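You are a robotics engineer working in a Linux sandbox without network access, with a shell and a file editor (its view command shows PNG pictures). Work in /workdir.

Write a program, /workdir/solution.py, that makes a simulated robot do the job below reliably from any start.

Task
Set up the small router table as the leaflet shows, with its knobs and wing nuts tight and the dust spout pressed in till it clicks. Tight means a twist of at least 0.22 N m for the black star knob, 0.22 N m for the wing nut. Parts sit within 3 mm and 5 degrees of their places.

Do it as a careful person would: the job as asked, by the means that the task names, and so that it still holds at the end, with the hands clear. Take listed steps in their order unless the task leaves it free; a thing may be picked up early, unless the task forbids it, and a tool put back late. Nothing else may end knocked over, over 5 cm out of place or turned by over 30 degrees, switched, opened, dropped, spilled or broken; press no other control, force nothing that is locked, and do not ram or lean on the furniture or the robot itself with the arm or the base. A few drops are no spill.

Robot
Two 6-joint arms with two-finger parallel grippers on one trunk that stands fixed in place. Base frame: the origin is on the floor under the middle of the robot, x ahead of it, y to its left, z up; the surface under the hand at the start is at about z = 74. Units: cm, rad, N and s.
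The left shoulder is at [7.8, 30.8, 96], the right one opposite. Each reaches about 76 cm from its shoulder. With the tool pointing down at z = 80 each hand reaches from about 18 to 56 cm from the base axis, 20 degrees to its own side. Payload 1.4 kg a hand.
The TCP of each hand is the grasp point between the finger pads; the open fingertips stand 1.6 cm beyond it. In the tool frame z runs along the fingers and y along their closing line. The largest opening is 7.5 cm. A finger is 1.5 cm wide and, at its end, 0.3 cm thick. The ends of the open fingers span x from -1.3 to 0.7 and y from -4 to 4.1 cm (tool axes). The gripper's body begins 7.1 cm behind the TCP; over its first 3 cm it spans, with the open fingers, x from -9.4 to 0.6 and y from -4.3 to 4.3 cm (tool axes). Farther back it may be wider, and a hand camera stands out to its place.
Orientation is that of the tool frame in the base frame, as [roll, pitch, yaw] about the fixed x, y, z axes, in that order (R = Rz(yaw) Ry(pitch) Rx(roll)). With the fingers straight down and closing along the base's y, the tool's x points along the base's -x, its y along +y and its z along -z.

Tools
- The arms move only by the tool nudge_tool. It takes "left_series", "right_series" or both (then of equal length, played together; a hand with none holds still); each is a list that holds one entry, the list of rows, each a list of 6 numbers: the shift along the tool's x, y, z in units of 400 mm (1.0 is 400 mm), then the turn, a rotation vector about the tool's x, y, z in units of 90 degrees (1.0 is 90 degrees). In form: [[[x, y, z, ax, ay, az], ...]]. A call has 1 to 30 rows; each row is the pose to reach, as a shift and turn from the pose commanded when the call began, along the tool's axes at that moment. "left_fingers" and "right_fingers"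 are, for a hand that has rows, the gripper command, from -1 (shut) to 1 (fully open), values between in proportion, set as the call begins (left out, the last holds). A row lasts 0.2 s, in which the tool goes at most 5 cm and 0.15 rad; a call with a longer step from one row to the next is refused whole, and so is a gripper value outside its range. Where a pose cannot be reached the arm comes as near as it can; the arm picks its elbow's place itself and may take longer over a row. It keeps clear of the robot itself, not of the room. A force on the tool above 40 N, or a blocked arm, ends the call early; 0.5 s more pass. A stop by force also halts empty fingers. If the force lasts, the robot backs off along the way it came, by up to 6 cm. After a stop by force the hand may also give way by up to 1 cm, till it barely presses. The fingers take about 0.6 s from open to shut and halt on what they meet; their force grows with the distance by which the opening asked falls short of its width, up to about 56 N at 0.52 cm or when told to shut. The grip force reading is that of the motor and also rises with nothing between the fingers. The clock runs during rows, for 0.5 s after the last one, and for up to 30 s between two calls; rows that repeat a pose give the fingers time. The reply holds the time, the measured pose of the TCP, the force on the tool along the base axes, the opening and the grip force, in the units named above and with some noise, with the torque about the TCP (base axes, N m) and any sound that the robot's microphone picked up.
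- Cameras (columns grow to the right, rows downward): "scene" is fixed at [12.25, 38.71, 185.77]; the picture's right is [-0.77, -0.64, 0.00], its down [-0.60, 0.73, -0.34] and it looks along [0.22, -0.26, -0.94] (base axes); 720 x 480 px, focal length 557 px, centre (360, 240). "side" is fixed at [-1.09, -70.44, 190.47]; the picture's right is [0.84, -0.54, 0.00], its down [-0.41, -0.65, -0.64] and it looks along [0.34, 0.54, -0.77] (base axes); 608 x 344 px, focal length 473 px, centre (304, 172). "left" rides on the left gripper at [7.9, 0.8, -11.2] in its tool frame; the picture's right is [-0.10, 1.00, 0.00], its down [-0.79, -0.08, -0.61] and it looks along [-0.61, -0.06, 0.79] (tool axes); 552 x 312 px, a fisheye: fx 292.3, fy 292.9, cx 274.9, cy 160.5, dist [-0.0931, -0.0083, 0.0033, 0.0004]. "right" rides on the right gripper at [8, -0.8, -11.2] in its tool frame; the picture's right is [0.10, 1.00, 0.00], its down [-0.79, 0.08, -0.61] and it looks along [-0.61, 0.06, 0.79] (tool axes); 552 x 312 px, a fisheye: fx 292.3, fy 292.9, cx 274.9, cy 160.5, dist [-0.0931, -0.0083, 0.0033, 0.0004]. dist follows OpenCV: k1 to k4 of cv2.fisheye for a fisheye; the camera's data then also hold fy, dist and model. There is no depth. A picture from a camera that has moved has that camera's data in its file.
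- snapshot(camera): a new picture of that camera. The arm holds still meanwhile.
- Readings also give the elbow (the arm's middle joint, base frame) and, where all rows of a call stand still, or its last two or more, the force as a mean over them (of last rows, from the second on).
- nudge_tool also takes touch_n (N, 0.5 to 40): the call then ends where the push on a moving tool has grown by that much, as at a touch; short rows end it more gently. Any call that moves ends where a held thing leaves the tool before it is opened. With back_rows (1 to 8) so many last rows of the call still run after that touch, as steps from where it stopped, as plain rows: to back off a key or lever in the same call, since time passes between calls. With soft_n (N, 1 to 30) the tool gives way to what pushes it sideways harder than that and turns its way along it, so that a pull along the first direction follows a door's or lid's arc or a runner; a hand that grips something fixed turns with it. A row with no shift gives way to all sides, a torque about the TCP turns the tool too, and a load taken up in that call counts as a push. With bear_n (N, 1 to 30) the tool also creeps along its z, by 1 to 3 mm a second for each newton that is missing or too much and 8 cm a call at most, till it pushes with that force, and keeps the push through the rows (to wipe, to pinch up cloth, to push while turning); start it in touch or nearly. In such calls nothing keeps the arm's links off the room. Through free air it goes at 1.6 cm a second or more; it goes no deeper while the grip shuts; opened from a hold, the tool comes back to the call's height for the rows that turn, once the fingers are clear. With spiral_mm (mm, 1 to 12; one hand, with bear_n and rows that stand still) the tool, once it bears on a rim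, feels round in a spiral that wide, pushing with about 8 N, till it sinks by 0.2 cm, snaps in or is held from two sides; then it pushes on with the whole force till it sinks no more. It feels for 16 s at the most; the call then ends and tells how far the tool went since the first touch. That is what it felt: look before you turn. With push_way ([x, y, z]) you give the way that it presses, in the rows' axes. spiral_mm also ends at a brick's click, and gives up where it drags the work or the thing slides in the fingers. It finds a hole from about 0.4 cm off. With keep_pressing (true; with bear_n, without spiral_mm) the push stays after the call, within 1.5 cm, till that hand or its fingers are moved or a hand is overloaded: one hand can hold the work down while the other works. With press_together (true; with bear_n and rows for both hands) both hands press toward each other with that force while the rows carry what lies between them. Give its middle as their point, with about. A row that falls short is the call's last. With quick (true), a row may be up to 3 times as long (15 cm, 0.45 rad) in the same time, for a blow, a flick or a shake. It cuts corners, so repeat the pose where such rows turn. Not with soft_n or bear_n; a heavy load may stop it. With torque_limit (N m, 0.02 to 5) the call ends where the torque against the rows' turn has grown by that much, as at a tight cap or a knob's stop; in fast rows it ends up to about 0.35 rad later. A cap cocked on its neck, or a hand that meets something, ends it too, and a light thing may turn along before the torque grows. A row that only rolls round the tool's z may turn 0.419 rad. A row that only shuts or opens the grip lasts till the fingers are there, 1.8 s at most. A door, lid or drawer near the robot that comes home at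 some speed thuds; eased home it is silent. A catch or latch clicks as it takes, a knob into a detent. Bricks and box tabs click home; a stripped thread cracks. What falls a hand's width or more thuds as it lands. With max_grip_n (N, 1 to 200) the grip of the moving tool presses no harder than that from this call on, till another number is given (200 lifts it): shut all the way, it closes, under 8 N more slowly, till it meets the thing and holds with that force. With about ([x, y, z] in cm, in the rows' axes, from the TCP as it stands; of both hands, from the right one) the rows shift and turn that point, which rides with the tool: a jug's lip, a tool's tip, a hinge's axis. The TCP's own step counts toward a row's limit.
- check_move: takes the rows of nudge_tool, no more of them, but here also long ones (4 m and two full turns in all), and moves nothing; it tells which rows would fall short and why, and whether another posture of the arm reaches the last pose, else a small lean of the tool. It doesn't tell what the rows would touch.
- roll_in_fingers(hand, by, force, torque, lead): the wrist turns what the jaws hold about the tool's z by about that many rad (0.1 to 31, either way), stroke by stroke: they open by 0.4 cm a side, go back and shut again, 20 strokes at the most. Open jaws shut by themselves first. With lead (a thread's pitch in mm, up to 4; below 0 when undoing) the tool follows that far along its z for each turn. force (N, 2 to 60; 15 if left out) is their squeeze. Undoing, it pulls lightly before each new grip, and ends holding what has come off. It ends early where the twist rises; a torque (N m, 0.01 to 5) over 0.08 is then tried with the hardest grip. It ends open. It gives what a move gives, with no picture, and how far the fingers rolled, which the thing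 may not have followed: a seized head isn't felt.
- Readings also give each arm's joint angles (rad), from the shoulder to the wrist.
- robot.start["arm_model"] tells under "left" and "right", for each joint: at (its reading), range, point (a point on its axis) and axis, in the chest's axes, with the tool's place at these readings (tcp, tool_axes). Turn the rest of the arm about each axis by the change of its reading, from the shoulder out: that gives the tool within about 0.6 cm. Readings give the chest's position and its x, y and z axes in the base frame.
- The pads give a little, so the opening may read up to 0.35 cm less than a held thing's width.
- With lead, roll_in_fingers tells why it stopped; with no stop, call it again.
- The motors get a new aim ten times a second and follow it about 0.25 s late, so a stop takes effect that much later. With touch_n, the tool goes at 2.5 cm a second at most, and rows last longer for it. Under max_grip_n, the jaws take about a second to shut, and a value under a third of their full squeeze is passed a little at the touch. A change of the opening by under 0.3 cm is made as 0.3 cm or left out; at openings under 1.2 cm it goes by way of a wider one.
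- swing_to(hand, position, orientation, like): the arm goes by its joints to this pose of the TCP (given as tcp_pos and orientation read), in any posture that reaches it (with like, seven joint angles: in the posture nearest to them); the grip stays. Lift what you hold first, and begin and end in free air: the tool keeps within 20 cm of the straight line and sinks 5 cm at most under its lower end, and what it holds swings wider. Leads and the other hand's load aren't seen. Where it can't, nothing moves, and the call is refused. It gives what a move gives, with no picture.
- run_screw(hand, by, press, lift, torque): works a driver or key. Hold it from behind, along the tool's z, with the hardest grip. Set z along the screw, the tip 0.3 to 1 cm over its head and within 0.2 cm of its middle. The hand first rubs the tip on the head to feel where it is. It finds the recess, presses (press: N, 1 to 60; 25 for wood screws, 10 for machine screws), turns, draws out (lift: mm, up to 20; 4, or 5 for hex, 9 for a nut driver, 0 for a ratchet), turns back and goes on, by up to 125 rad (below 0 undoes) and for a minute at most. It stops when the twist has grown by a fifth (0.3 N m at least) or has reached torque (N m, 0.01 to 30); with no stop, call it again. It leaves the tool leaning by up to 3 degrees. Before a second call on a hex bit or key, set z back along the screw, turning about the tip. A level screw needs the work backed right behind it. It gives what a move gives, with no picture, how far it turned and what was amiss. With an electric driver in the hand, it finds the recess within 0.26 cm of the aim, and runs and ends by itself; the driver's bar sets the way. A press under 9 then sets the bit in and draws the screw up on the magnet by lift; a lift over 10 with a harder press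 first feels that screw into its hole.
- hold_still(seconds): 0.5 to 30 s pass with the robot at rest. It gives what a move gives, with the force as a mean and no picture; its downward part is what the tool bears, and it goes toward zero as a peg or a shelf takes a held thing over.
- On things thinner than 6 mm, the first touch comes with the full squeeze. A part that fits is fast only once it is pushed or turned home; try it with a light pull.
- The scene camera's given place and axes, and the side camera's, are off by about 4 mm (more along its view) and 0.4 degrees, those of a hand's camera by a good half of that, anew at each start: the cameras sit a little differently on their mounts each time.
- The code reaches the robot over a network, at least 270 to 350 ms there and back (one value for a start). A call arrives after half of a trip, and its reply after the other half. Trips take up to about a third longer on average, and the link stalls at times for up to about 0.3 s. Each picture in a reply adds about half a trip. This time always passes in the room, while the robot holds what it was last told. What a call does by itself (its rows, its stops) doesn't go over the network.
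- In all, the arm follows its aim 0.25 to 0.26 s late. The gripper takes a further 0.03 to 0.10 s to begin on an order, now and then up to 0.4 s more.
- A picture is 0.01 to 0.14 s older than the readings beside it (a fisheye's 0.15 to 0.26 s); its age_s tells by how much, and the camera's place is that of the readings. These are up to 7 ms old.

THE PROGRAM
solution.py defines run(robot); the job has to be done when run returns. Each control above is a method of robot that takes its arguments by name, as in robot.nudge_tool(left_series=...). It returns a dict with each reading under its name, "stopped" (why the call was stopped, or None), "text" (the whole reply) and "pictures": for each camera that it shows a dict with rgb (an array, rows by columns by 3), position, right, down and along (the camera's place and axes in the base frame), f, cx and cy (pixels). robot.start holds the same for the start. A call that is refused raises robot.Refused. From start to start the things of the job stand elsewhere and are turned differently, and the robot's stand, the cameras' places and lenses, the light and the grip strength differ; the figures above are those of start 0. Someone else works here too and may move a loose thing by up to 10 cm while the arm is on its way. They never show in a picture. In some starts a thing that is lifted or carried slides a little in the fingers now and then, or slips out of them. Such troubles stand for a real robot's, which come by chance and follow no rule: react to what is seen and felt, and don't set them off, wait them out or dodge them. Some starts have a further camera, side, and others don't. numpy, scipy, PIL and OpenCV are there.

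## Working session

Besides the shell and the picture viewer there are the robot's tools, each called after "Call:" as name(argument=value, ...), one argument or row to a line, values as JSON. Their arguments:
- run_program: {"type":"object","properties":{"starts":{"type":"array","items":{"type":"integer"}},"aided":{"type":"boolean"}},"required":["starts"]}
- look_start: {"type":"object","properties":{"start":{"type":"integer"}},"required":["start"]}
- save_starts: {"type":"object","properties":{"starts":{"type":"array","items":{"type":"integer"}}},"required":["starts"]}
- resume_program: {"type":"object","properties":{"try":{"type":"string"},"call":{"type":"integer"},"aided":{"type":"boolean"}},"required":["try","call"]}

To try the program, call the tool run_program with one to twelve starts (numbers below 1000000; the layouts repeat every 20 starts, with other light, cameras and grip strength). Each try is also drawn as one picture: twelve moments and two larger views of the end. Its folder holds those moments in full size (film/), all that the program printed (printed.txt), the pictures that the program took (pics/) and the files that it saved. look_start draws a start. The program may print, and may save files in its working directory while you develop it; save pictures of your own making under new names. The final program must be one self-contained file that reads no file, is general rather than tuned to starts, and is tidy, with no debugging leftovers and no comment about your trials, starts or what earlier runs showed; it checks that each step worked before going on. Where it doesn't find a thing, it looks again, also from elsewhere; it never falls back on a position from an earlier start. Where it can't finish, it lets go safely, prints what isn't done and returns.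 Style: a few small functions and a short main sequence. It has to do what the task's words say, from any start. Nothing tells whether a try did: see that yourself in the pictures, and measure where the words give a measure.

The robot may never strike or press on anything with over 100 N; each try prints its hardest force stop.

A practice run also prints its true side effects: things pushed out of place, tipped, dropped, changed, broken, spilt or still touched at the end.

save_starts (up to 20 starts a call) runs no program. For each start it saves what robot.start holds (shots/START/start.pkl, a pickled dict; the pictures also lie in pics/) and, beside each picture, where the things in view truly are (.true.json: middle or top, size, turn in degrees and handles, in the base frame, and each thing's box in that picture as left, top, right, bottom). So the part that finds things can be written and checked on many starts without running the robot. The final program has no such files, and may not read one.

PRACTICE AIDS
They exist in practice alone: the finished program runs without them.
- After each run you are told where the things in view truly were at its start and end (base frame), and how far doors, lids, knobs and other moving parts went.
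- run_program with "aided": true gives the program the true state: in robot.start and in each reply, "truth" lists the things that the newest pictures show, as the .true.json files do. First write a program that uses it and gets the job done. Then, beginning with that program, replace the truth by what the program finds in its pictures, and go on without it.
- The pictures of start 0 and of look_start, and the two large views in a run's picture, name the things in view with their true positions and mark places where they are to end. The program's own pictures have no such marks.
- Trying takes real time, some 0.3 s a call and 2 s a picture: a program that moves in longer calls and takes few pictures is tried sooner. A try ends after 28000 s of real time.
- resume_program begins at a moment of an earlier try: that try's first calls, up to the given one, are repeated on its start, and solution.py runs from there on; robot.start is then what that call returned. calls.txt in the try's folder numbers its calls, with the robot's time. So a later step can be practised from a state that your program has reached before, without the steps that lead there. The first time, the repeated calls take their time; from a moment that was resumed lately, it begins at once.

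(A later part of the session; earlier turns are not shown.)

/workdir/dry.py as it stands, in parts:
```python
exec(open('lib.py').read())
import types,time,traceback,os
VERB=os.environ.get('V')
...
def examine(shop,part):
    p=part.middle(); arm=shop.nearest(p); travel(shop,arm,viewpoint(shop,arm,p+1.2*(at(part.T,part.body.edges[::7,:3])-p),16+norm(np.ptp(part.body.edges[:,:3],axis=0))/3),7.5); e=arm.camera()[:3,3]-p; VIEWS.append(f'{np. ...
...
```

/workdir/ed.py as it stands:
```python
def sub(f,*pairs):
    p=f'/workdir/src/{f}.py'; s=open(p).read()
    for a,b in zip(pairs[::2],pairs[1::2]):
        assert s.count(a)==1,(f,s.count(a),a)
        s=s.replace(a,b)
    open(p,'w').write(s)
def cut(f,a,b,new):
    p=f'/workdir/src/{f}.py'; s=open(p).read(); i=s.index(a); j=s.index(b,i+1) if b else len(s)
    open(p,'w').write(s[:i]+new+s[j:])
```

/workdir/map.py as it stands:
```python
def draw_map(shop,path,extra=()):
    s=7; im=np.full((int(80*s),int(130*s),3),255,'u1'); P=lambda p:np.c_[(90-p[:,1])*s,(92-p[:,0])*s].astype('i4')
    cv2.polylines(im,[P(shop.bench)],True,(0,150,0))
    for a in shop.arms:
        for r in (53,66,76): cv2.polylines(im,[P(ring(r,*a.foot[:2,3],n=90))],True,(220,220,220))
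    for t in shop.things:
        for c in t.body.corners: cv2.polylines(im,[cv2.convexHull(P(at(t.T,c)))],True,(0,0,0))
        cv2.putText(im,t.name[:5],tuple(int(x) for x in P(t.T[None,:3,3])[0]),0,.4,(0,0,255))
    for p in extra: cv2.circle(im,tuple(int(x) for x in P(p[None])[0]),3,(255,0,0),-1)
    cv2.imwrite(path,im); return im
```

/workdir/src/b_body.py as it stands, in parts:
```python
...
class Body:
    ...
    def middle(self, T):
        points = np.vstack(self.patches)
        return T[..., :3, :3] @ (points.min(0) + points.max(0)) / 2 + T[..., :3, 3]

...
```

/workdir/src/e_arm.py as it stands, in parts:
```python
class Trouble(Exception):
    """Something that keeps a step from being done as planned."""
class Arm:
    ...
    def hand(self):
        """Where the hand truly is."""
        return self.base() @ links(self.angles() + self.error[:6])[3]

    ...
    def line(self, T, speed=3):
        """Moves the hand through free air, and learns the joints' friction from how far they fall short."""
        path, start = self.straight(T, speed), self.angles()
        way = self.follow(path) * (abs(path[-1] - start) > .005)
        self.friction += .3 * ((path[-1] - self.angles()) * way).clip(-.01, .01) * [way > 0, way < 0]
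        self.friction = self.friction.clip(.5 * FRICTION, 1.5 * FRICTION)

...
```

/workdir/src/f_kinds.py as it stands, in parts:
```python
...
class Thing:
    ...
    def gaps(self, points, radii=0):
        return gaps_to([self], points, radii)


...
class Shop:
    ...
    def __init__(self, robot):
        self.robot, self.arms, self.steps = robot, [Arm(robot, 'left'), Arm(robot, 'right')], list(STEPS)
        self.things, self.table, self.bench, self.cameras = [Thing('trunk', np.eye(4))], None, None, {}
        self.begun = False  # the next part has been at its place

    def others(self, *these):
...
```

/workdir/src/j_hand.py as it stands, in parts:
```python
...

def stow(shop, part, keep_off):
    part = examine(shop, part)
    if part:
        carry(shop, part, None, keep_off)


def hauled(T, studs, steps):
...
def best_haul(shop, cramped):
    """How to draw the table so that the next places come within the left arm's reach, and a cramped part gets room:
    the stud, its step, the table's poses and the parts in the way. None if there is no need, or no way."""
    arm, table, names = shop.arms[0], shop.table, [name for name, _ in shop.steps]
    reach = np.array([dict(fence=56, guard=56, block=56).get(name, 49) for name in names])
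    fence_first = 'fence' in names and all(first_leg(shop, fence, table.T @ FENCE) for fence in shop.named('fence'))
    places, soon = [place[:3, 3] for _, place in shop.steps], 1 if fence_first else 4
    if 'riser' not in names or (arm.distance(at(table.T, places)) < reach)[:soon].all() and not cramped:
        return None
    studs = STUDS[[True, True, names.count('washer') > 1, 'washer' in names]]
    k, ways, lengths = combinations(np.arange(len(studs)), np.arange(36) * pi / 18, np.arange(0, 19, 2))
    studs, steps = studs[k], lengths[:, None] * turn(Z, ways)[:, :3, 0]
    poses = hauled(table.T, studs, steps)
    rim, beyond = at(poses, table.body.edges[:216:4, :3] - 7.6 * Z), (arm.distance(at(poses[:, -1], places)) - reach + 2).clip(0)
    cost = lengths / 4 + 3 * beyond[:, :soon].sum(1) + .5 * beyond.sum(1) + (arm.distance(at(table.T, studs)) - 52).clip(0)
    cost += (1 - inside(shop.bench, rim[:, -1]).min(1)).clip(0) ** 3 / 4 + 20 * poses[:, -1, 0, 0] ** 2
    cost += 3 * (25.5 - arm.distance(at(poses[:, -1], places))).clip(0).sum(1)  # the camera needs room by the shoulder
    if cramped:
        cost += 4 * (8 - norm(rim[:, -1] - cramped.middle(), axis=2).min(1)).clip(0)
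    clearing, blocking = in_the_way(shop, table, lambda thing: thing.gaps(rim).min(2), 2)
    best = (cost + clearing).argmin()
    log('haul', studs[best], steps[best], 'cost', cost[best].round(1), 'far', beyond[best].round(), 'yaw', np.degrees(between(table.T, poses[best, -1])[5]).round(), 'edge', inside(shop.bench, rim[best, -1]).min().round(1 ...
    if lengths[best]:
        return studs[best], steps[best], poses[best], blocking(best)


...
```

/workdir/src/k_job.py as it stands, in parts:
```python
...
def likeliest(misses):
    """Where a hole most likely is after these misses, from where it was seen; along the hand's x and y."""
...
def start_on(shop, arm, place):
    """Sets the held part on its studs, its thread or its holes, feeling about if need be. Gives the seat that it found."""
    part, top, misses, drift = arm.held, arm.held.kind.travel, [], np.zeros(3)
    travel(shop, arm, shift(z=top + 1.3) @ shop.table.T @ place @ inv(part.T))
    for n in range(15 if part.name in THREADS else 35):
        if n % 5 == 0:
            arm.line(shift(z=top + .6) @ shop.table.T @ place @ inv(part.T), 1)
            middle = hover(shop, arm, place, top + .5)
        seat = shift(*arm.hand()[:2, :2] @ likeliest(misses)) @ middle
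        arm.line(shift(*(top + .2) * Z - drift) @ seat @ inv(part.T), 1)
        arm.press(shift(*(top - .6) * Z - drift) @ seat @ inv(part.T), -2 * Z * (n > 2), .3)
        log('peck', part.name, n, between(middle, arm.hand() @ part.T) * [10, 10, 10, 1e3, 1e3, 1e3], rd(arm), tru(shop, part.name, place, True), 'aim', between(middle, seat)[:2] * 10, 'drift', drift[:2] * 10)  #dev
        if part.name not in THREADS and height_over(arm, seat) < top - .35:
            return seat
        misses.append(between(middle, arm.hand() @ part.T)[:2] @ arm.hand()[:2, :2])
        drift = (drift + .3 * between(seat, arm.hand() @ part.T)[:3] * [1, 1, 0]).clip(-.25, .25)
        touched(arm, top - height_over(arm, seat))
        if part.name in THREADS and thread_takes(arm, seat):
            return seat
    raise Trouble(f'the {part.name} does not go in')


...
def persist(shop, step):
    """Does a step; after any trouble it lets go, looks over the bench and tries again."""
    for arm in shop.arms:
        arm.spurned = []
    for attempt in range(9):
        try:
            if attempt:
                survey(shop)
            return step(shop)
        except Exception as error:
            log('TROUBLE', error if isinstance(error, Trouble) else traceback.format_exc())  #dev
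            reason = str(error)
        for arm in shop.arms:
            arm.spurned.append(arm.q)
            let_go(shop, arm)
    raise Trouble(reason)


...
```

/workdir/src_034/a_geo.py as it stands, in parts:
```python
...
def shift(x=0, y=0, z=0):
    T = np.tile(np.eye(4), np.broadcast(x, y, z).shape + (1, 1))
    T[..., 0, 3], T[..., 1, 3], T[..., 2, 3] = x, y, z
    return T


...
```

```bash
cd /workdir; cat > /tmp/e.py <<'E'
from ed import *
sub('k_job',"""        seat = shift(*arm.hand()[:2, :2] @ likeliest(misses)) @ middle
        arm.line(shift(*(top + .2) * Z - drift)""","""        axes = (middle @ inv(part.T))[:2, :2]
        seat = shift(*axes @ likeliest(misses)) @ middle
        arm.line(shift(*(top + .3) * Z - drift)""","[:2] @ arm.hand()[:2, :2])","[:2] @ axes)")
E
PYTHONPATH=. python3 /tmp/e.py; export OMP_NUM_THREADS=1; (python3 dry.py 0 1 2 3 4 5 6 7 8 9 > /tmp/d1.txt 2>&1 &  python3 dry.py 10 11 12 13 14 15 16 17 18 19 > /tmp/d2.txt 2>&1; wait); cat /tmp/d1.txt /tmp/d2.txt | cut -c1-420
```

```text
0 fencl2 fencl2 HAUL[-8.  6.]y-4e1 washr5 washl3 washr8 washl3 knobr3 knobl2 knobr3 knobl2 spoul6 spoul4 spoul2 risel3 featl3 nutl6 nutl4 nutl2 nutr5 nutl2 guarr6 guarl3 blocr4 blocl2 14s
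1 fencl2 fencl2 washl3 washl11 washl3 knobr3 knobl2 knobr3 knobl2 spoul11 spour4 spoul2 risel3 featl2 nutr6 nutr4 nutl2 nutr7 nutr4 nutl2 guarl4 blocl2 13s
Traceback (most recent call last):
  File "/workdir/dry.py", line 37, in <module>
    while shop.steps: fit(shop); shop.steps.pop(0)
                      ~~~^^^^^^
  File "/workdir/src/k_job.py", line 208, in fit
    place, shop.begun = carry(shop, seek(shop, name), place), True
                        ~~~~~^^^^^^^^^^^^^^^^^^^^^^^^^^^^^^^
  File "/workdir/src/j_hand.py", line 164, in carry
    part = free(shop, part, goal)
  File "/workdir/src/j_hand.py", line 188, in free
    if not part.on_top() and first_leg(shop, part, goal, ignored=[shop.table]) and bring_table(shop, part):
                                                                                   ~~~~~~~~~~~^^^^^^^^^^^^
  File "/workdir/src/j_hand.py", line 270, in bring_table
    stow(shop, blocking[0], [Thing('table', T @ shift(x, y)) for T in poses[2::2] for x, y in ring(2, n=4)])
    ~~~~^^^^^^^^^^^^^^^^^^^^^^^^^^^^^^^^^^^^^^^^^^^^^^^^^^^^^^^^^^^^^^^^^^^^^^^^^^^^^^^^^^^^^^^^^^^^^^^^^^^^
  File "/workdir/src/j_hand.py", line 196, in stow
    carry(shop, part, None, keep_off)
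    ~~~~~^^^^^^^^^^^^^^^^^^^^^^^^^^^^
  File "/workdir/src/j_hand.py", line 164, in carry
    part = free(shop, part, goal)
  File "/workdir/src/j_hand.py", line 188, in free
    if not part.on_top() and first_leg(shop, part, goal, ignored=[shop.table]) and bring_table(shop, part):
                                                                                   ~~~~~~~~~~~^^^^^^^^^^^^
  File "/workdir/src/j_hand.py", line 270, in bring_table
    stow(shop, blocking[0], [Thing('table', T @ shift(x, y)) for T in poses[2::2] for x, y in ring(2, n=4)])
    ~~~~^^^^^^^^^^^^^^^^^^^^^^^^^^^^^^^^^^^^^^^^^^^^^^^^^^^^^^^^^^^^^^^^^^^^^^^^^^^^^^^^^^^^^^^^^^^^^^^^^^^^
  File "/workdir/src/j_hand.py", line 196, in stow
    carry(shop, part, None, keep_off)
    ~~~~~^^^^^^^^^^^^^^^^^^^^^^^^^^^^
  File "/workdir/src/j_hand.py", line 164, in carry
    part = free(shop, part, goal)
  File "/workdir/src/j_hand.py", line 188, in free
    if not part.on_top() and first_leg(shop, part, goal, ignored=[shop.table]) and bring_table(shop, part):
                                                                                   ~~~~~~~~~~~^^^^^^^^^^^^
  File "/workdir/src/j_hand.py", line 270, in bring_table
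    stow(shop, blocking[0], [Thing('table', T @ shift(x, y)) for T in poses[2::2] for x, y in ring(2, n=4)])
    ~~~~^^^^^^^^^^^^^^^^^^^^^^^^^^^^^^^^^^^^^^^^^^^^^^^^^^^^^^^^^^^^^^^^^^^^^^^^^^^^^^^^^^^^^^^^^^^^^^^^^^^^
  File "/workdir/src/j_hand.py", line 196, in stow
    carry(shop, part, None, keep_off)
    ~~~~~^^^^^^^^^^^^^^^^^^^^^^^^^^^^
  File "/workdir/src/j_hand.py", line 164, in carry
    part = free(shop, part, goal)
  File "/workdir/src/j_hand.py", line 188, in free
    if not part.on_top() and first_leg(shop, part, goal, ignored=[shop.table]) and bring_table(shop, part):
                                                                                   ~~~~~~~~~~~^^^^^^^^^^^^
  File "/workdir/src/j_hand.py", line 270, in bring_table
    stow(shop, blocking[0], [Thing('table', T @ shift(x, y)) for T in poses[2::2] for x, y in ring(2, n=4)])
    ~~~~^^^^^^^^^^^^^^^^^^^^^^^^^^^^^^^^^^^^^^^^^^^^^^^^^^^^^^^^^^^^^^^^^^^^^^^^^^^^^^^^^^^^^^^^^^^^^^^^^^^^
  File "/workdir/src/j_hand.py", line 196, in stow
    carry(shop, part, None, keep_off)
    ~~~~~^^^^^^^^^^^^^^^^^^^^^^^^^^^^
  File "/workdir/src/j_hand.py", line 164, in carry
    part = free(shop, part, goal)
  File "/workdir/src/j_hand.py", line 188, in free
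    if not part.on_top() and first_leg(shop, part, goal, ignored=[shop.table]) and bring_table(shop, part):
                                                                                   ~~~~~~~~~~~^^^^^^^^^^^^
  File "/workdir/src/j_hand.py", line 270, in bring_table
    stow(shop, blocking[0], [Thing('table', T @ shift(x, y)) for T in poses[2::2] for x, y in ring(2, n=4)])
    ~~~~^^^^^^^^^^^^^^^^^^^^^^^^^^^^^^^^^^^^^^^^^^^^^^^^^^^^^^^^^^^^^^^^^^^^^^^^^^^^^^^^^^^^^^^^^^^^^^^^^^^^
  File "/workdir/src/j_hand.py", line 196, in stow
    carry(shop, part, None, keep_off)
    ~~~~~^^^^^^^^^^^^^^^^^^^^^^^^^^^^
  File "/workdir/src/j_hand.py", line 164, in carry
    part = free(shop, part, goal)
  File "/workdir/src/j_hand.py", line 188, in free
    if not part.on_top() and first_leg(shop, part, goal, ignored=[shop.table]) and bring_table(shop, part):
                                                                                   ~~~~~~~~~~~^^^^^^^^^^^^
  File "/workdir/src/j_hand.py", line 270, in bring_table
    stow(shop, blocking[0], [Thing('table', T @ shift(x, y)) for T in poses[2::2] for x, y in ring(2, n=4)])
    ~~~~^^^^^^^^^^^^^^^^^^^^^^^^^^^^^^^^^^^^^^^^^^^^^^^^^^^^^^^^^^^^^^^^^^^^^^^^^^^^^^^^^^^^^^^^^^^^^^^^^^^^
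  File "/workdir/src/j_hand.py", line 196, in stow
    carry(shop, part, None, keep_off)
    ~~~~~^^^^^^^^^^^^^^^^^^^^^^^^^^^^
  File "/workdir/src/j_hand.py", line 164, in carry
    part = free(shop, part, goal)
  File "/workdir/src/j_hand.py", line 188, in free
    if not part.on_top() and first_leg(shop, part, goal, ignored=[shop.table]) and bring_table(shop, part):
                                                                                   ~~~~~~~~~~~^^^^^^^^^^^^
  File "/workdir/src/j_hand.py", line 270, in bring_table
    stow(shop, blocking[0], [Thing('table', T @ shift(x, y)) for T in poses[2::2] for x, y in ring(2, n=4)])
    ~~~~^^^^^^^^^^^^^^^^^^^^^^^^^^^^^^^^^^^^^^^^^^^^^^^^^^^^^^^^^^^^^^^^^^^^^^^^^^^^^^^^^^^^^^^^^^^^^^^^^^^^
  File "/workdir/src/j_hand.py", line 196, in stow
    carry(shop, part, None, keep_off)
    ~~~~~^^^^^^^^^^^^^^^^^^^^^^^^^^^^
  File "/workdir/src/j_hand.py", line 164, in carry
    part = free(shop, part, goal)
  File "/workdir/src/j_hand.py", line 188, in free
    if not part.on_top() and first_leg(shop, part, goal, ignored=[shop.table]) and bring_table(shop, part):
                                                                                   ~~~~~~~~~~~^^^^^^^^^^^^
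  File "/workdir/src/j_hand.py", line 270, in bring_table
    stow(shop, blocking[0], [Thing('table', T @ shift(x, y)) for T in poses[2::2] for x, y in ring(2, n=4)])
    ~~~~^^^^^^^^^^^^^^^^^^^^^^^^^^^^^^^^^^^^^^^^^^^^^^^^^^^^^^^^^^^^^^^^^^^^^^^^^^^^^^^^^^^^^^^^^^^^^^^^^^^^
  File "/workdir/src/j_hand.py", line 196, in stow
    carry(shop, part, None, keep_off)
    ~~~~~^^^^^^^^^^^^^^^^^^^^^^^^^^^^
  File "/workdir/src/j_hand.py", line 164, in carry
    part = free(shop, part, goal)
  File "/workdir/src/j_hand.py", line 188, in free
    if not part.on_top() and first_leg(shop, part, goal, ignored=[shop.table]) and bring_table(shop, part):
                                                                                   ~~~~~~~~~~~^^^^^^^^^^^^
  File "/workdir/src/j_hand.py", line 270, in bring_table
    stow(shop, blocking[0], [Thing('table', T @ shift(x, y)) for T in poses[2::2] for x, y in ring(2, n=4)])
    ~~~~^^^^^^^^^^^^^^^^^^^^^^^^^^^^^^^^^^^^^^^^^^^^^^^^^^^^^^^^^^^^^^^^^^^^^^^^^^^^^^^^^^^^^^^^^^^^^^^^^^^^
  File "/workdir/src/j_hand.py", line 196, in stow
    carry(shop, part, None, keep_off)
    ~~~~~^^^^^^^^^^^^^^^^^^^^^^^^^^^^
  File "/workdir/src/j_hand.py", line 164, in carry
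    part = free(shop, part, goal)
  File "/workdir/src/j_hand.py", line 188, in free
    if not part.on_top() and first_leg(shop, part, goal, ignored=[shop.table]) and bring_table(shop, part):
                                                                                   ~~~~~~~~~~~^^^^^^^^^^^^
  File "/workdir/src/j_hand.py", line 270, in bring_table
    stow(shop, blocking[0], [Thing('table', T @ shift(x, y)) for T in poses[2::2] for x, y in ring(2, n=4)])
    ~~~~^^^^^^^^^^^^^^^^^^^^^^^^^^^^^^^^^^^^^^^^^^^^^^^^^^^^^^^^^^^^^^^^^^^^^^^^^^^^^^^^^^^^^^^^^^^^^^^^^^^^
  File "/workdir/src/j_hand.py", line 196, in stow
    carry(shop, part, None, keep_off)
    ~~~~~^^^^^^^^^^^^^^^^^^^^^^^^^^^^
  File "/workdir/src/j_hand.py", line 164, in carry
    part = free(shop, part, goal)
  File "/workdir/src/j_hand.py", line 188, in free
    if not part.on_top() and first_leg(shop, part, goal, ignored=[shop.table]) and bring_table(shop, part):
                                                                                   ~~~~~~~~~~~^^^^^^^^^^^^
  File "/workdir/src/j_hand.py", line 270, in bring_table
    stow(shop, blocking[0], [Thing('table', T @ shift(x, y)) for T in poses[2::2] for x, y in ring(2, n=4)])
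    ~~~~^^^^^^^^^^^^^^^^^^^^^^^^^^^^^^^^^^^^^^^^^^^^^^^^^^^^^^^^^^^^^^^^^^^^^^^^^^^^^^^^^^^^^^^^^^^^^^^^^^^^
  File "/workdir/src/j_hand.py", line 196, in stow
    carry(shop, part, None, keep_off)
    ~~~~~^^^^^^^^^^^^^^^^^^^^^^^^^^^^
  File "/workdir/src/j_hand.py", line 164, in carry
    part = free(shop, part, goal)
  File "/workdir/src/j_hand.py", line 188, in free
    if not part.on_top() and first_leg(shop, part, goal, ignored=[shop.table]) and bring_table(shop, part):
                                                                                   ~~~~~~~~~~~^^^^^^^^^^^^
  File "/workdir/src/j_hand.py", line 270, in bring_table
    stow(shop, blocking[0], [Thing('table', T @ shift(x, y)) for T in poses[2::2] for x, y in ring(2, n=4)])
    ~~~~^^^^^^^^^^^^^^^^^^^^^^^^^^^^^^^^^^^^^^^^^^^^^^^^^^^^^^^^^^^^^^^^^^^^^^^^^^^^^^^^^^^^^^^^^^^^^^^^^^^^
  File "/workdir/src/j_hand.py", line 196, in stow
    carry(shop, part, None, keep_off)
    ~~~~~^^^^^^^^^^^^^^^^^^^^^^^^^^^^
  File "/workdir/src/j_hand.py", line 164, in carry
    part = free(shop, part, goal)
  File "/workdir/src/j_hand.py", line 188, in free
    if not part.on_top() and first_leg(shop, part, goal, ignored=[shop.table]) and bring_table(shop, part):
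                                                                                   ~~~~~~~~~~~^^^^^^^^^^^^
  File "/workdir/src/j_hand.py", line 270, in bring_table
    stow(shop, blocking[0], [Thing('table', T @ shift(x, y)) for T in poses[2::2] for x, y in ring(2, n=4)])
    ~~~~^^^^^^^^^^^^^^^^^^^^^^^^^^^^^^^^^^^^^^^^^^^^^^^^^^^^^^^^^^^^^^^^^^^^^^^^^^^^^^^^^^^^^^^^^^^^^^^^^^^^
  File "/workdir/src/j_hand.py", line 196, in stow
    carry(shop, part, None, keep_off)
    ~~~~~^^^^^^^^^^^^^^^^^^^^^^^^^^^^
  File "/workdir/src/j_hand.py", line 164, in carry
    part = free(shop, part, goal)
  File "/workdir/src/j_hand.py", line 188, in free
    if not part.on_top() and first_leg(shop, part, goal, ignored=[shop.table]) and bring_table(shop, part):
                                                                                   ~~~~~~~~~~~^^^^^^^^^^^^
  File "/workdir/src/j_hand.py", line 270, in bring_table
    stow(shop, blocking[0], [Thing('table', T @ shift(x, y)) for T in poses[2::2] for x, y in ring(2, n=4)])
    ~~~~^^^^^^^^^^^^^^^^^^^^^^^^^^^^^^^^^^^^^^^^^^^^^^^^^^^^^^^^^^^^^^^^^^^^^^^^^^^^^^^^^^^^^^^^^^^^^^^^^^^^
  File "/workdir/src/j_hand.py", line 196, in stow
    carry(shop, part, None, keep_off)
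    ~~~~~^^^^^^^^^^^^^^^^^^^^^^^^^^^^
  File "/workdir/src/j_hand.py", line 164, in carry
    part = free(shop, part, goal)
  File "/workdir/src/j_hand.py", line 188, in free
    if not part.on_top() and first_leg(shop, part, goal, ignored=[shop.table]) and bring_table(shop, part):
                                                                                   ~~~~~~~~~~~^^^^^^^^^^^^
  File "/workdir/src/j_hand.py", line 270, in bring_table
    stow(shop, blocking[0], [Thing('table', T @ shift(x, y)) for T in poses[2::2] for x, y in ring(2, n=4)])
    ~~~~^^^^^^^^^^^^^^^^^^^^^^^^^^^^^^^^^^^^^^^^^^^^^^^^^^^^^^^^^^^^^^^^^^^^^^^^^^^^^^^^^^^^^^^^^^^^^^^^^^^^
  File "/workdir/src/j_hand.py", line 196, in stow
    carry(shop, part, None, keep_off)
    ~~~~~^^^^^^^^^^^^^^^^^^^^^^^^^^^^
  File "/workdir/src/j_hand.py", line 164, in carry
    part = free(shop, part, goal)
  File "/workdir/src/j_hand.py", line 188, in free
    if not part.on_top() and first_leg(shop, part, goal, ignored=[shop.table]) and bring_table(shop, part):
                                                                                   ~~~~~~~~~~~^^^^^^^^^^^^
  File "/workdir/src/j_hand.py", line 270, in bring_table
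    stow(shop, blocking[0], [Thing('table', T @ shift(x, y)) for T in poses[2::2] for x, y in ring(2, n=4)])
    ~~~~^^^^^^^^^^^^^^^^^^^^^^^^^^^^^^^^^^^^^^^^^^^^^^^^^^^^^^^^^^^^^^^^^^^^^^^^^^^^^^^^^^^^^^^^^^^^^^^^^^^^
  File "/workdir/src/j_hand.py", line 196, in stow
    carry(shop, part, None, keep_off)
    ~~~~~^^^^^^^^^^^^^^^^^^^^^^^^^^^^
  File "/workdir/src/j_hand.py", line 164, in carry
    part = free(shop, part, goal)
  File "/workdir/src/j_hand.py", line 188, in free
    if not part.on_top() and first_leg(shop, part, goal, ignored=[shop.table]) and bring_table(shop, part):
                                                                                   ~~~~~~~~~~~^^^^^^^^^^^^
  File "/workdir/src/j_hand.py", line 270, in bring_table
    stow(shop, blocking[0], [Thing('table', T @ shift(x, y)) for T in poses[2::2] for x, y in ring(2, n=4)])
    ~~~~^^^^^^^^^^^^^^^^^^^^^^^^^^^^^^^^^^^^^^^^^^^^^^^^^^^^^^^^^^^^^^^^^^^^^^^^^^^^^^^^^^^^^^^^^^^^^^^^^^^^
  File "/workdir/src/j_hand.py", line 196, in stow
    carry(shop, part, None, keep_off)
    ~~~~~^^^^^^^^^^^^^^^^^^^^^^^^^^^^
  File "/workdir/src/j_hand.py", line 164, in carry
    part = free(shop, part, goal)
  File "/workdir/src/j_hand.py", line 188, in free
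    if not part.on_top() and first_leg(shop, part, goal, ignored=[shop.table]) and bring_table(shop, part):
                                                                                   ~~~~~~~~~~~^^^^^^^^^^^^
  File "/workdir/src/j_hand.py", line 270, in bring_table
    stow(shop, blocking[0], [Thing('table', T @ shift(x, y)) for T in poses[2::2] for x, y in ring(2, n=4)])
    ~~~~^^^^^^^^^^^^^^^^^^^^^^^^^^^^^^^^^^^^^^^^^^^^^^^^^^^^^^^^^^^^^^^^^^^^^^^^^^^^^^^^^^^^^^^^^^^^^^^^^^^^
  File "/workdir/src/j_hand.py", line 196, in stow
    carry(shop, part, None, keep_off)
    ~~~~~^^^^^^^^^^^^^^^^^^^^^^^^^^^^
  File "/workdir/src/j_hand.py", line 164, in carry
    part = free(shop, part, goal)
  File "/workdir/src/j_hand.py", line 188, in free
    if not part.on_top() and first_leg(shop, part, goal, ignored=[shop.table]) and bring_table(shop, part):
                                                                                   ~~~~~~~~~~~^^^^^^^^^^^^
  File "/workdir/src/j_hand.py", line 270, in bring_table
    stow(shop, blocking[0], [Thing('table', T @ shift(x, y)) for T in poses[2::2] for x, y in ring(2, n=4)])
    ~~~~^^^^^^^^^^^^^^^^^^^^^^^^^^^^^^^^^^^^^^^^^^^^^^^^^^^^^^^^^^^^^^^^^^^^^^^^^^^^^^^^^^^^^^^^^^^^^^^^^^^^
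  File "/workdir/src/j_hand.py", line 196, in stow
    carry(shop, part, None, keep_off)
    ~~~~~^^^^^^^^^^^^^^^^^^^^^^^^^^^^
< truncated lines 219-2586 >
..., in free
    if not part.on_top() and first_leg(shop, part, goal, ignored=[shop.table]) and bring_table(shop, part):
                                                                                   ~~~~~~~~~~~^^^^^^^^^^^^
  File "/workdir/src/j_hand.py", line 270, in bring_table
    stow(shop, blocking[0], [Thing('table', T @ shift(x, y)) for T in poses[2::2] for x, y in ring(2, n=4)])
    ~~~~^^^^^^^^^^^^^^^^^^^^^^^^^^^^^^^^^^^^^^^^^^^^^^^^^^^^^^^^^^^^^^^^^^^^^^^^^^^^^^^^^^^^^^^^^^^^^^^^^^^^
  File "/workdir/src/j_hand.py", line 196, in stow
    carry(shop, part, None, keep_off)
    ~~~~~^^^^^^^^^^^^^^^^^^^^^^^^^^^^
  File "/workdir/src/j_hand.py", line 164, in carry
    part = free(shop, part, goal)
  File "/workdir/src/j_hand.py", line 188, in free
    if not part.on_top() and first_leg(shop, part, goal, ignored=[shop.table]) and bring_table(shop, part):
                                                                                   ~~~~~~~~~~~^^^^^^^^^^^^
  File "/workdir/src/j_hand.py", line 270, in bring_table
    stow(shop, blocking[0], [Thing('table', T @ shift(x, y)) for T in poses[2::2] for x, y in ring(2, n=4)])
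    ~~~~^^^^^^^^^^^^^^^^^^^^^^^^^^^^^^^^^^^^^^^^^^^^^^^^^^^^^^^^^^^^^^^^^^^^^^^^^^^^^^^^^^^^^^^^^^^^^^^^^^^^
  File "/workdir/src/j_hand.py", line 196, in stow
    carry(shop, part, None, keep_off)
    ~~~~~^^^^^^^^^^^^^^^^^^^^^^^^^^^^
  File "/workdir/src/j_hand.py", line 164, in carry
    part = free(shop, part, goal)
  File "/workdir/src/j_hand.py", line 188, in free
    if not part.on_top() and first_leg(shop, part, goal, ignored=[shop.table]) and bring_table(shop, part):
                                                                                   ~~~~~~~~~~~^^^^^^^^^^^^
  File "/workdir/src/j_hand.py", line 270, in bring_table
    stow(shop, blocking[0], [Thing('table', T @ shift(x, y)) for T in poses[2::2] for x, y in ring(2, n=4)])
    ~~~~^^^^^^^^^^^^^^^^^^^^^^^^^^^^^^^^^^^^^^^^^^^^^^^^^^^^^^^^^^^^^^^^^^^^^^^^^^^^^^^^^^^^^^^^^^^^^^^^^^^^
  File "/workdir/src/j_hand.py", line 196, in stow
    carry(shop, part, None, keep_off)
    ~~~~~^^^^^^^^^^^^^^^^^^^^^^^^^^^^
  File "/workdir/src/j_hand.py", line 164, in carry
    part = free(shop, part, goal)
  File "/workdir/src/j_hand.py", line 188, in free
    if not part.on_top() and first_leg(shop, part, goal, ignored=[shop.table]) and bring_table(shop, part):
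                                                                                   ~~~~~~~~~~~^^^^^^^^^^^^
  File "/workdir/src/j_hand.py", line 270, in bring_table
    stow(shop, blocking[0], [Thing('table', T @ shift(x, y)) for T in poses[2::2] for x, y in ring(2, n=4)])
    ~~~~^^^^^^^^^^^^^^^^^^^^^^^^^^^^^^^^^^^^^^^^^^^^^^^^^^^^^^^^^^^^^^^^^^^^^^^^^^^^^^^^^^^^^^^^^^^^^^^^^^^^
  File "/workdir/src/j_hand.py", line 196, in stow
    carry(shop, part, None, keep_off)
    ~~~~~^^^^^^^^^^^^^^^^^^^^^^^^^^^^
  File "/workdir/src/j_hand.py", line 164, in carry
    part = free(shop, part, goal)
  File "/workdir/src/j_hand.py", line 188, in free
    if not part.on_top() and first_leg(shop, part, goal, ignored=[shop.table]) and bring_table(shop, part):
                                                                                   ~~~~~~~~~~~^^^^^^^^^^^^
  File "/workdir/src/j_hand.py", line 270, in bring_table
    stow(shop, blocking[0], [Thing('table', T @ shift(x, y)) for T in poses[2::2] for x, y in ring(2, n=4)])
    ~~~~^^^^^^^^^^^^^^^^^^^^^^^^^^^^^^^^^^^^^^^^^^^^^^^^^^^^^^^^^^^^^^^^^^^^^^^^^^^^^^^^^^^^^^^^^^^^^^^^^^^^
  File "/workdir/src/j_hand.py", line 196, in stow
    carry(shop, part, None, keep_off)
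    ~~~~~^^^^^^^^^^^^^^^^^^^^^^^^^^^^
  File "/workdir/src/j_hand.py", line 164, in carry
    part = free(shop, part, goal)
  File "/workdir/src/j_hand.py", line 188, in free
    if not part.on_top() and first_leg(shop, part, goal, ignored=[shop.table]) and bring_table(shop, part):
                                                                                   ~~~~~~~~~~~^^^^^^^^^^^^
  File "/workdir/src/j_hand.py", line 270, in bring_table
    stow(shop, blocking[0], [Thing('table', T @ shift(x, y)) for T in poses[2::2] for x, y in ring(2, n=4)])
    ~~~~^^^^^^^^^^^^^^^^^^^^^^^^^^^^^^^^^^^^^^^^^^^^^^^^^^^^^^^^^^^^^^^^^^^^^^^^^^^^^^^^^^^^^^^^^^^^^^^^^^^^
  File "/workdir/src/j_hand.py", line 196, in stow
    carry(shop, part, None, keep_off)
    ~~~~~^^^^^^^^^^^^^^^^^^^^^^^^^^^^
  File "/workdir/src/j_hand.py", line 164, in carry
    part = free(shop, part, goal)
  File "/workdir/src/j_hand.py", line 188, in free
    if not part.on_top() and first_leg(shop, part, goal, ignored=[shop.table]) and bring_table(shop, part):
                                                                                   ~~~~~~~~~~~^^^^^^^^^^^^
  File "/workdir/src/j_hand.py", line 270, in bring_table
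    stow(shop, blocking[0], [Thing('table', T @ shift(x, y)) for T in poses[2::2] for x, y in ring(2, n=4)])
    ~~~~^^^^^^^^^^^^^^^^^^^^^^^^^^^^^^^^^^^^^^^^^^^^^^^^^^^^^^^^^^^^^^^^^^^^^^^^^^^^^^^^^^^^^^^^^^^^^^^^^^^^
  File "/workdir/src/j_hand.py", line 196, in stow
    carry(shop, part, None, keep_off)
    ~~~~~^^^^^^^^^^^^^^^^^^^^^^^^^^^^
  File "/workdir/src/j_hand.py", line 164, in carry
    part = free(shop, part, goal)
  File "/workdir/src/j_hand.py", line 188, in free
    if not part.on_top() and first_leg(shop, part, goal, ignored=[shop.table]) and bring_table(shop, part):
                                                                                   ~~~~~~~~~~~^^^^^^^^^^^^
  File "/workdir/src/j_hand.py", line 270, in bring_table
    stow(shop, blocking[0], [Thing('table', T @ shift(x, y)) for T in poses[2::2] for x, y in ring(2, n=4)])
    ~~~~^^^^^^^^^^^^^^^^^^^^^^^^^^^^^^^^^^^^^^^^^^^^^^^^^^^^^^^^^^^^^^^^^^^^^^^^^^^^^^^^^^^^^^^^^^^^^^^^^^^^
  File "/workdir/src/j_hand.py", line 196, in stow
    carry(shop, part, None, keep_off)
    ~~~~~^^^^^^^^^^^^^^^^^^^^^^^^^^^^
  File "/workdir/src/j_hand.py", line 164, in carry
    part = free(shop, part, goal)
  File "/workdir/src/j_hand.py", line 188, in free
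    if not part.on_top() and first_leg(shop, part, goal, ignored=[shop.table]) and bring_table(shop, part):
                                                                                   ~~~~~~~~~~~^^^^^^^^^^^^
  File "/workdir/src/j_hand.py", line 270, in bring_table
    stow(shop, blocking[0], [Thing('table', T @ shift(x, y)) for T in poses[2::2] for x, y in ring(2, n=4)])
    ~~~~^^^^^^^^^^^^^^^^^^^^^^^^^^^^^^^^^^^^^^^^^^^^^^^^^^^^^^^^^^^^^^^^^^^^^^^^^^^^^^^^^^^^^^^^^^^^^^^^^^^^
  File "/workdir/src/j_hand.py", line 196, in stow
    carry(shop, part, None, keep_off)
    ~~~~~^^^^^^^^^^^^^^^^^^^^^^^^^^^^
  File "/workdir/src/j_hand.py", line 164, in carry
    part = free(shop, part, goal)
  File "/workdir/src/j_hand.py", line 188, in free
    if not part.on_top() and first_leg(shop, part, goal, ignored=[shop.table]) and bring_table(shop, part):
                                                                                   ~~~~~~~~~~~^^^^^^^^^^^^
  File "/workdir/src/j_hand.py", line 270, in bring_table
    stow(shop, blocking[0], [Thing('table', T @ shift(x, y)) for T in poses[2::2] for x, y in ring(2, n=4)])
    ~~~~^^^^^^^^^^^^^^^^^^^^^^^^^^^^^^^^^^^^^^^^^^^^^^^^^^^^^^^^^^^^^^^^^^^^^^^^^^^^^^^^^^^^^^^^^^^^^^^^^^^^
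  File "/workdir/src/j_hand.py", line 196, in stow
    carry(shop, part, None, keep_off)
    ~~~~~^^^^^^^^^^^^^^^^^^^^^^^^^^^^
  File "/workdir/src/j_hand.py", line 164, in carry
    part = free(shop, part, goal)
  File "/workdir/src/j_hand.py", line 188, in free
    if not part.on_top() and first_leg(shop, part, goal, ignored=[shop.table]) and bring_table(shop, part):
                                                                                   ~~~~~~~~~~~^^^^^^^^^^^^
  File "/workdir/src/j_hand.py", line 270, in bring_table
    stow(shop, blocking[0], [Thing('table', T @ shift(x, y)) for T in poses[2::2] for x, y in ring(2, n=4)])
    ~~~~^^^^^^^^^^^^^^^^^^^^^^^^^^^^^^^^^^^^^^^^^^^^^^^^^^^^^^^^^^^^^^^^^^^^^^^^^^^^^^^^^^^^^^^^^^^^^^^^^^^^
  File "/workdir/src/j_hand.py", line 196, in stow
    carry(shop, part, None, keep_off)
    ~~~~~^^^^^^^^^^^^^^^^^^^^^^^^^^^^
  File "/workdir/src/j_hand.py", line 164, in carry
    part = free(shop, part, goal)
  File "/workdir/src/j_hand.py", line 188, in free
    if not part.on_top() and first_leg(shop, part, goal, ignored=[shop.table]) and bring_table(shop, part):
                                                                                   ~~~~~~~~~~~^^^^^^^^^^^^
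  File "/workdir/src/j_hand.py", line 270, in bring_table
    stow(shop, blocking[0], [Thing('table', T @ shift(x, y)) for T in poses[2::2] for x, y in ring(2, n=4)])
    ~~~~^^^^^^^^^^^^^^^^^^^^^^^^^^^^^^^^^^^^^^^^^^^^^^^^^^^^^^^^^^^^^^^^^^^^^^^^^^^^^^^^^^^^^^^^^^^^^^^^^^^^
  File "/workdir/src/j_hand.py", line 196, in stow
    carry(shop, part, None, keep_off)
    ~~~~~^^^^^^^^^^^^^^^^^^^^^^^^^^^^
  File "/workdir/src/j_hand.py", line 164, in carry
    part = free(shop, part, goal)
  File "/workdir/src/j_hand.py", line 188, in free
    if not part.on_top() and first_leg(shop, part, goal, ignored=[shop.table]) and bring_table(shop, part):
                                                                                   ~~~~~~~~~~~^^^^^^^^^^^^
  File "/workdir/src/j_hand.py", line 265, in bring_table
    plan = best_haul(shop, cramped)
  File "/workdir/src/j_hand.py", line 230, in best_haul
    log('haul', studs[best], steps[best], 'cost', cost[best].round(1), 'far', beyond[best].round(), 'yaw', np.degrees(between(table.T, poses[best, -1])[5]).round(), 'edge', inside(shop.bench, rim[best, -1]).min().round(1), [t.name for t in blocking(best)])  #dev
    ~~~^^^^^^^^^^^^^^^^^^^^^^^^^^^^^^^^^^^^^^^^^^^^^^^^^^^^^^^^^^^^^^^^^^^^^^^^^^^^^^^^^^^^^^^^^^^^^^^^^^^^^^^^^^^^^^^^^^^^^^^^^^^^^^^^^^^^^^^^^^^^^^^^^^^^^^^^^^^^^^^^^^^^^^^^^^^^^^^^^^^^^^^^^^^^^^^^^^^^^^^^^^^^^^^^^^^^^^^^^^^^^^^^^^^^^^^^^^^^^^^^^^^^^^^^^
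  File "/workdir/dry.py", line 8, in log
    if a[0]=='haul': EV.append(f'HAUL{a[2][:2].round()}y{a[8]:.0f}e{a[10]:.0f}{a[11] or ""}')
                                     ^^^^^^^^^^^^^^^^^^
    return array2string(a, max_line_width, precision, suppress_small, ' ', "")
    return _array2string(a, options, separator, prefix)
    return f(self, *args, **kwargs)
    format_function = _get_format_function(data, **options)
    return formatdict['float']()
           ~~~~~~~~~~~~~~~~~~~^^
    'float': lambda: FloatingFormat(
                     ~~~~~~~~~~~~~~^
        data, precision, floatmode, suppress, sign, legacy=legacy),
        ^^^^^^^^^^^^^^^^^^^^^^^^^^^^^^^^^^^^^^^^^^^^^^^^^^^^^^^^^^
    self.fillFormat(data)
    ~~~~~~~~~~~~~~~^^^^^^
    max_val = np.max(abs_non_zero)
    return _wrapreduction(a, np.maximum, 'max', axis, None, out,
                          keepdims=keepdims, initial=initial, where=where)
RecursionError: maximum recursion depth exceeded
10 fencl2 fencl2 HAUL[-8.  0.]y-6e1 washl4 washl3 knobl2 knobr3 knobl2 spou! spou! spou! spou! spou! DRAG spoul12 spour4 spoul2 risel3 feat! feat! feat! feat! feat! DRAG featl8 featl2 nutr5 nutl2 nut! nut! nut! nut! DRAG DRAG nutr9 nutr4 nutl2 guarr5 guarl3 blocr4 blocl2 25s
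11 fencl3 fencl3 washl3 washr8 washl3 knobl2 knobr3 knobl2 spou! spou! spou! spou! spou! DRAG spou! spou! spou! spou! spou! DRAG spou! spou! spou! spou! spou! DRAG spou! spou! spou! spou! spou! DRAG spou! spou! spou! spou! spou! DRAG spoul11 spoul4 spoul2 risel4 feat! feat! feat! feat! feat! DRAG feat! feat! feat! feat! feat! DRAG featl2 nutl4 nutl2 nutr5 nutl2 guarl4 blocl6 blocl2 44s
12 fencl2 fencl2 washl3 washl3 knobl2 knobl2 spoul7 spoul4 spoul2 risel3 featl4 nutl6 nutr4 nutl2 nut! nut! nut! nut! DRAG DRAG nut! nutr9 blocr2 nutr9 nutr4 nutl2 guarl3 blocl3 19s
13 fenc! HAUL[-10.  -2.]y9e-2['knob'] knobl2 fenc! HAUL[-10.  -2.]y9e-2 fencl10 fencl10 fencl3 HAUL[-1.  4.]y-5e-2 washl4 washr5 washl3 knobl2 knobl2 LIMIT LIMIT spoul7 spoul4 spoul2 risel8 risel3 feat! feat! feat! feat! featl2 DRAG featl2 nutr8 nutr4 nutl2 nutr6 nutr4 nutl2 guarl3 blocl2 12s
14 fencl2 fencl2 HAUL[-5.  3.]y-8e2 washr5 washl3 washr5 washl3 knobl2 knobl2 spou! spou! spou! spou! spou! DRAG spoul13 spour4 spoul2 risel5 risel3 featl4 featl2 nutr6 nutr4 nutl2 nut! nut! nut! nut! DRAG nutr5 nutl2 guarr8 guarl3 blocl2 26s
15 fencl3 fencl3 HAUL[-6.  0.]y-4e3 washl4 washr5 washl3 knobr3 knobl2 knobr3 knobl2 spoul12 spoul4 spoul2 risel3 feat! feat! feat! feat! feat! DRAG featl5 featl2 nutr8 nutr4 nutl2 nutr6 nutr4 nutl2 guarr5 guarl3 blocr6 blocl2 16s
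16 fencl2 fencl2 HAUL[-2.  6.]y2e6 washl3 washl4 knobl2 knobr3 knobl2 spoul7 spour4 spoul2 risel6 risel3 featl2 nutr6 nutr4 nutl2 nut! nut! nut! nut! DRAG nutr7 nutr4 nutl2 guarl3 blocr6 blocl2 18s
17 fencl5 fencl5 fencl3 HAUL[-9.  8.]y-4e-2['washer'] washl2 HAUL[-9.  8.]y-4e-2 HAUL[0. 4.]y4e-2 washl3 washr5 washl3 knobl2 LIMIT LIMIT knobr4 knobl2 spoul6 spour4 spoul2 risel5 feat! feat! feat! feat! feat! DRAG featl10 featl2 nutr4 nutl2 nutr6 nutr4 nutl2 guarr5 guarl3 blocr8 blocl2 15s
18 fencl2 fencl2 wash! wash! wash! wash! washl4 HAUL[3. 3.]y-1e11 HAUL[0. 0.]y0e11 washl6 washl3 washl4 knobl4 knobl2 knobl2 spoul6 spoul4 spoul2 risel3 featl5 featl2 nutr6 nutr4 nutl2 nutr6 nutr4 nutl2 guarr5 guarl3 blocr4 blocl2 19s
19 fencl9 fencl9 fencl2 HAUL[-6.  2.]y1e2['riser'] risel2 HAUL[-6.  2.]y1e2 washr5 washl3 wash! wash! wash! wash! wash! DRAG washr7 washl3 knobl2 knobr3 knobl2 spoul6 spoul2 risel3 featl2 nutl6 nutr4 nutl2 nutr10 nutr4 nutl2 guarr8 guarl3 blocr4 blocl2 21s
```

```bash
cd /workdir; cat > /tmp/e.py <<'E'
from ed import *
sub('j_hand',"""def stow(shop, part, keep_off):
    part = examine(shop, part)
""","""def stow(shop, part, keep_off):
    shop.stowed += 1
    if shop.stowed > 9:
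        raise Trouble('too much is in the way')
    part = examine(shop, part)
""","        cost += 4 * (8 - norm(rim[:, -1] - cramped.middle(), axis=2).min(1)).clip(0)\n",
"        cost += 4 * (8 - norm(rim[:, -1] - cramped.middle(), axis=2).min(1)).clip(0) + 99 * (cramped.gaps(rim).min((1, 2)) < min(2, cramped.gaps(rim[0, 0]).min() - .1))\n")
sub('f_kinds',"        self.begun = False  # the next part has been at its place\n","        self.begun, self.stowed = False, 0  # the next part has been at its place; how many were moved aside for it\n")
sub('k_job',"        try:\n            if attempt:","        shop.stowed = 0\n        try:\n            if attempt:")
E
PYTHONPATH=. python3 /tmp/e.py; sed -i 's/while shop.steps: fit(shop); shop.steps.pop(0)/while shop.steps: shop.stowed=0; fit(shop); shop.steps.pop(0)/; s/^import types,time/sys.tracebacklimit=6\nimport types,time/' dry.py; export OMP_NUM_THREADS=1; (V=1 python3 dry.py 2 > /tmp/d1.txt 2>&1 &  python3 dry.py 3 4 5 6 7 8 9 > /tmp/d2.txt 2>&1; wait); head -24 /tmp/d1.txt | cut -c1-200; tail -1 /tmp/d1.txt | cut -c1-300; cut -c1-350 /tmp/d2.txt | head -20
```

```text
   plan fence [37.6 41.8] 38 cost 1.5 left first 0.0 to goal 0.0 lean 10.0 10.0
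   plan fence [37.6 41.8] 38 cost 1.5 left first 0.0 to goal 0.0 lean 10.0 10.0
   plan washer NONE [22.3 -4.4 74.4] take [inf inf] goal 1.780299608233449 16
   plan washer [22.3 -4.4] 16 cost 7.6 left first 2.3 to [40.5 39. ] 0.5 lean 31.0 31.0
   plan block [29.1 -7.9] 481 cost 1.7 right first 0.1 to [33. -6.] 0.1 lean 15.0 15.0
   plan washer [22.3 -4.4] 16 cost 8.8 right first 2.0 to [ 38.  -23.5] 0.5 lean 31.0 31.0
   plan washer [ 38.  -23.5] 16 cost 4.8 right first 0.0 to [25.5 -8.5] 0.0 lean 10.0 10.0
   plan washer [25.5 -8.5] 16 cost 3.3 left first 0.0 to goal 1.8 lean 10.0 10.0
   plan washer NONE [51.4 10.4 74.4] take [inf inf] goal 1.7802996082335028 16
   plan washer NONE [51.4 10.4 74.4] take [inf inf] goal 1.7802996082335028 16
   plan washer NONE [51.4 10.4 74.4] take [inf inf] goal 1.7802996082335028 16
   plan washer NONE [51.4 10.4 74.4] take [inf inf] goal 1.7802996082335028 16
   plan washer [51.4 10.4] 16 cost 3.6 left first 0.3 to [28. -1.] 0.3 lean 21.0 21.0
   haul [-11.     7.15   1.3 ] [-0.35 -1.97  0.  ] cost 13.4 far [0. 0. 0. 0. 0. 0. 0. 0. 0. 0.] yaw -2.0 edge 2.3 []
   haul [ 3.5  -7.68  1.4 ] [0. 0. 0.] cost 12.9 far [0. 0. 0. 0. 0. 0. 0. 0. 0. 0.] yaw 0.0 edge 2.3 []
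   plan washer NONE [51.4 10.4 74.4] take [inf inf] goal 1.7802996082334464 16
   plan washer NONE [51.4 10.4 74.4] take [inf inf] goal 1.7802996082334464 16
   plan washer NONE [51.4 10.4 74.4] take [inf inf] goal 1.7802996082334464 16
   plan washer NONE [51.4 10.4 74.4] take [inf inf] goal 1.7802996082334464 16
   plan washer [51.4 10.4] 16 cost 3.6 left first 0.3 to [28. -1.] 0.3 lean 21.0 21.0
   haul [ 3.5  -7.68  1.4 ] [0. 0. 0.] cost 12.9 far [0. 0. 0. 0. 0. 0. 0. 0. 0. 0.] yaw 0.0 edge 2.3 []
   drag washer left [0. 8. 0.] hold None cost 1.5 2.0 [] lean 7.0
   drag washer right [-0.78 -3.92  0.  ] hold 0.7 cost 8.6 8.4 [] lean 38.0
   plan washer NONE [51.4 18.4 74.4] take [inf inf] goal 1.7802996082334464 16
2 fencl2 fencl2 wash! washl8 blocr2 washr9 washr5 washl3 wash! wash! wash! wash! washl4 HAUL[-0. -2.]y-2e2 HAUL[0. 0.]y0e2 wash! wash! wash! wash! washl4 HAUL[0. 0.]y0e2 DRAG DRAG wash! wash! wash! wash! washl4 HAUL[0. 0.]y0e2 DRAG wash! wash! wash! wash! washl4 HAUL[-0. -2.]y3e2['block'] blocl2 HAU
3 fencl2 fencl2 HAUL[-5.  9.]y-8e-1 washl3 washl4 knobl2 knobr3 knobl2 spoul6 spoul4 spoul2 risel4 feat! feat! feat! feat! feat! DRAG featl2 nutr6 nutr4 nutl2 nutr6 nutr4 nutl2 guarr5 guarl3 blocr4 blocl2 17s
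4 fencl3 fencl3 HAUL[-9.  8.]y-4e0['washer'] washl2 HAUL[-9.  8.]y-4e0 washl3 washr5 washl3 knobl2 knobr3 knobl2 spoul6 spoul2 risel3 featl3 nutr6 nutr4 nutl2 nutr6 nutr4 nutl2 guarr5 guarl3 blocr4 blocl2 15s
5 fencl2 fencl2 HAUL[-4.  7.]y-6e-1['nut'] nutr3 HAUL[-4.  7.]y-6e-1 washl4 washr5 washl3 knobl2 knobr3 knobl2 spoul16 spoul4 spoul2 risel3 featl3 nutr4 nutl2 nut! nut! nut! nut! DRAG nut! nut! nut! nut! DRAG nutr10 nutr4 nutl2 guarr5 guarl3 bloc! bloc! DRAG DRAG bloc! bloc! DRAG DRAG blocr7 blocl2 25s
6 fencl2 fencl2 washl4 washr5 washl3 HAUL[-8.  3.]y-1e1 knobr4 knobl2 knobr4 knobl2 spou! spou! spou! spou! spou! DRAG spoul9 spoul4 spoul2 risel3 feat! feat! feat! feat! feat! DRAG feat! feat! feat! feat! feat! DRAG featl2 nutr4 nutl2 nut! nut! nut! nut! DRAG DRAG nutr16 nutl4 nutl2 guarr5 guarl3 blocr10 blocr5 blocl2 29s
7 fencl2 fencl2 HAUL[-6.  5.]y-3e2 washl3 washr5 washl3 knobl2 knobl2 spoul7 spoul2 risel3 featl4 nutr6 nutr4 nutl2 nutr6 nutr4 nutl2 guarl4 blocr5 blocl2 11s
8 fencl2 fencl2 HAUL[-4.  7.]y1e0 wash! wash! wash! wash! wash! DRAG washr6 washl3 washr7 washl3 knobl2 knobl2 spoul6 spoul4 spoul2 risel6 risel3 feat! feat! feat! feat! feat! DRAG feat! feat! feat! feat! feat! DRAG feat! feat! feat! feat! feat! DRAG featl5 nutr6 nutr4 nutl2 nutr9 nutr4 nutl2 guarr5 guarl3 blocr4 blocl2 24s
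9 fencl2 fencl2 HAUL[-3.  3.]y-2e6 washl3 washl4 knobl2 knobr3 knobl2 spoul6 spoul2 risel3 featl2 nutr4 nutl2 nutr10 nutr4 nutl2 guarl4 blocr4 blocl2 12s
```

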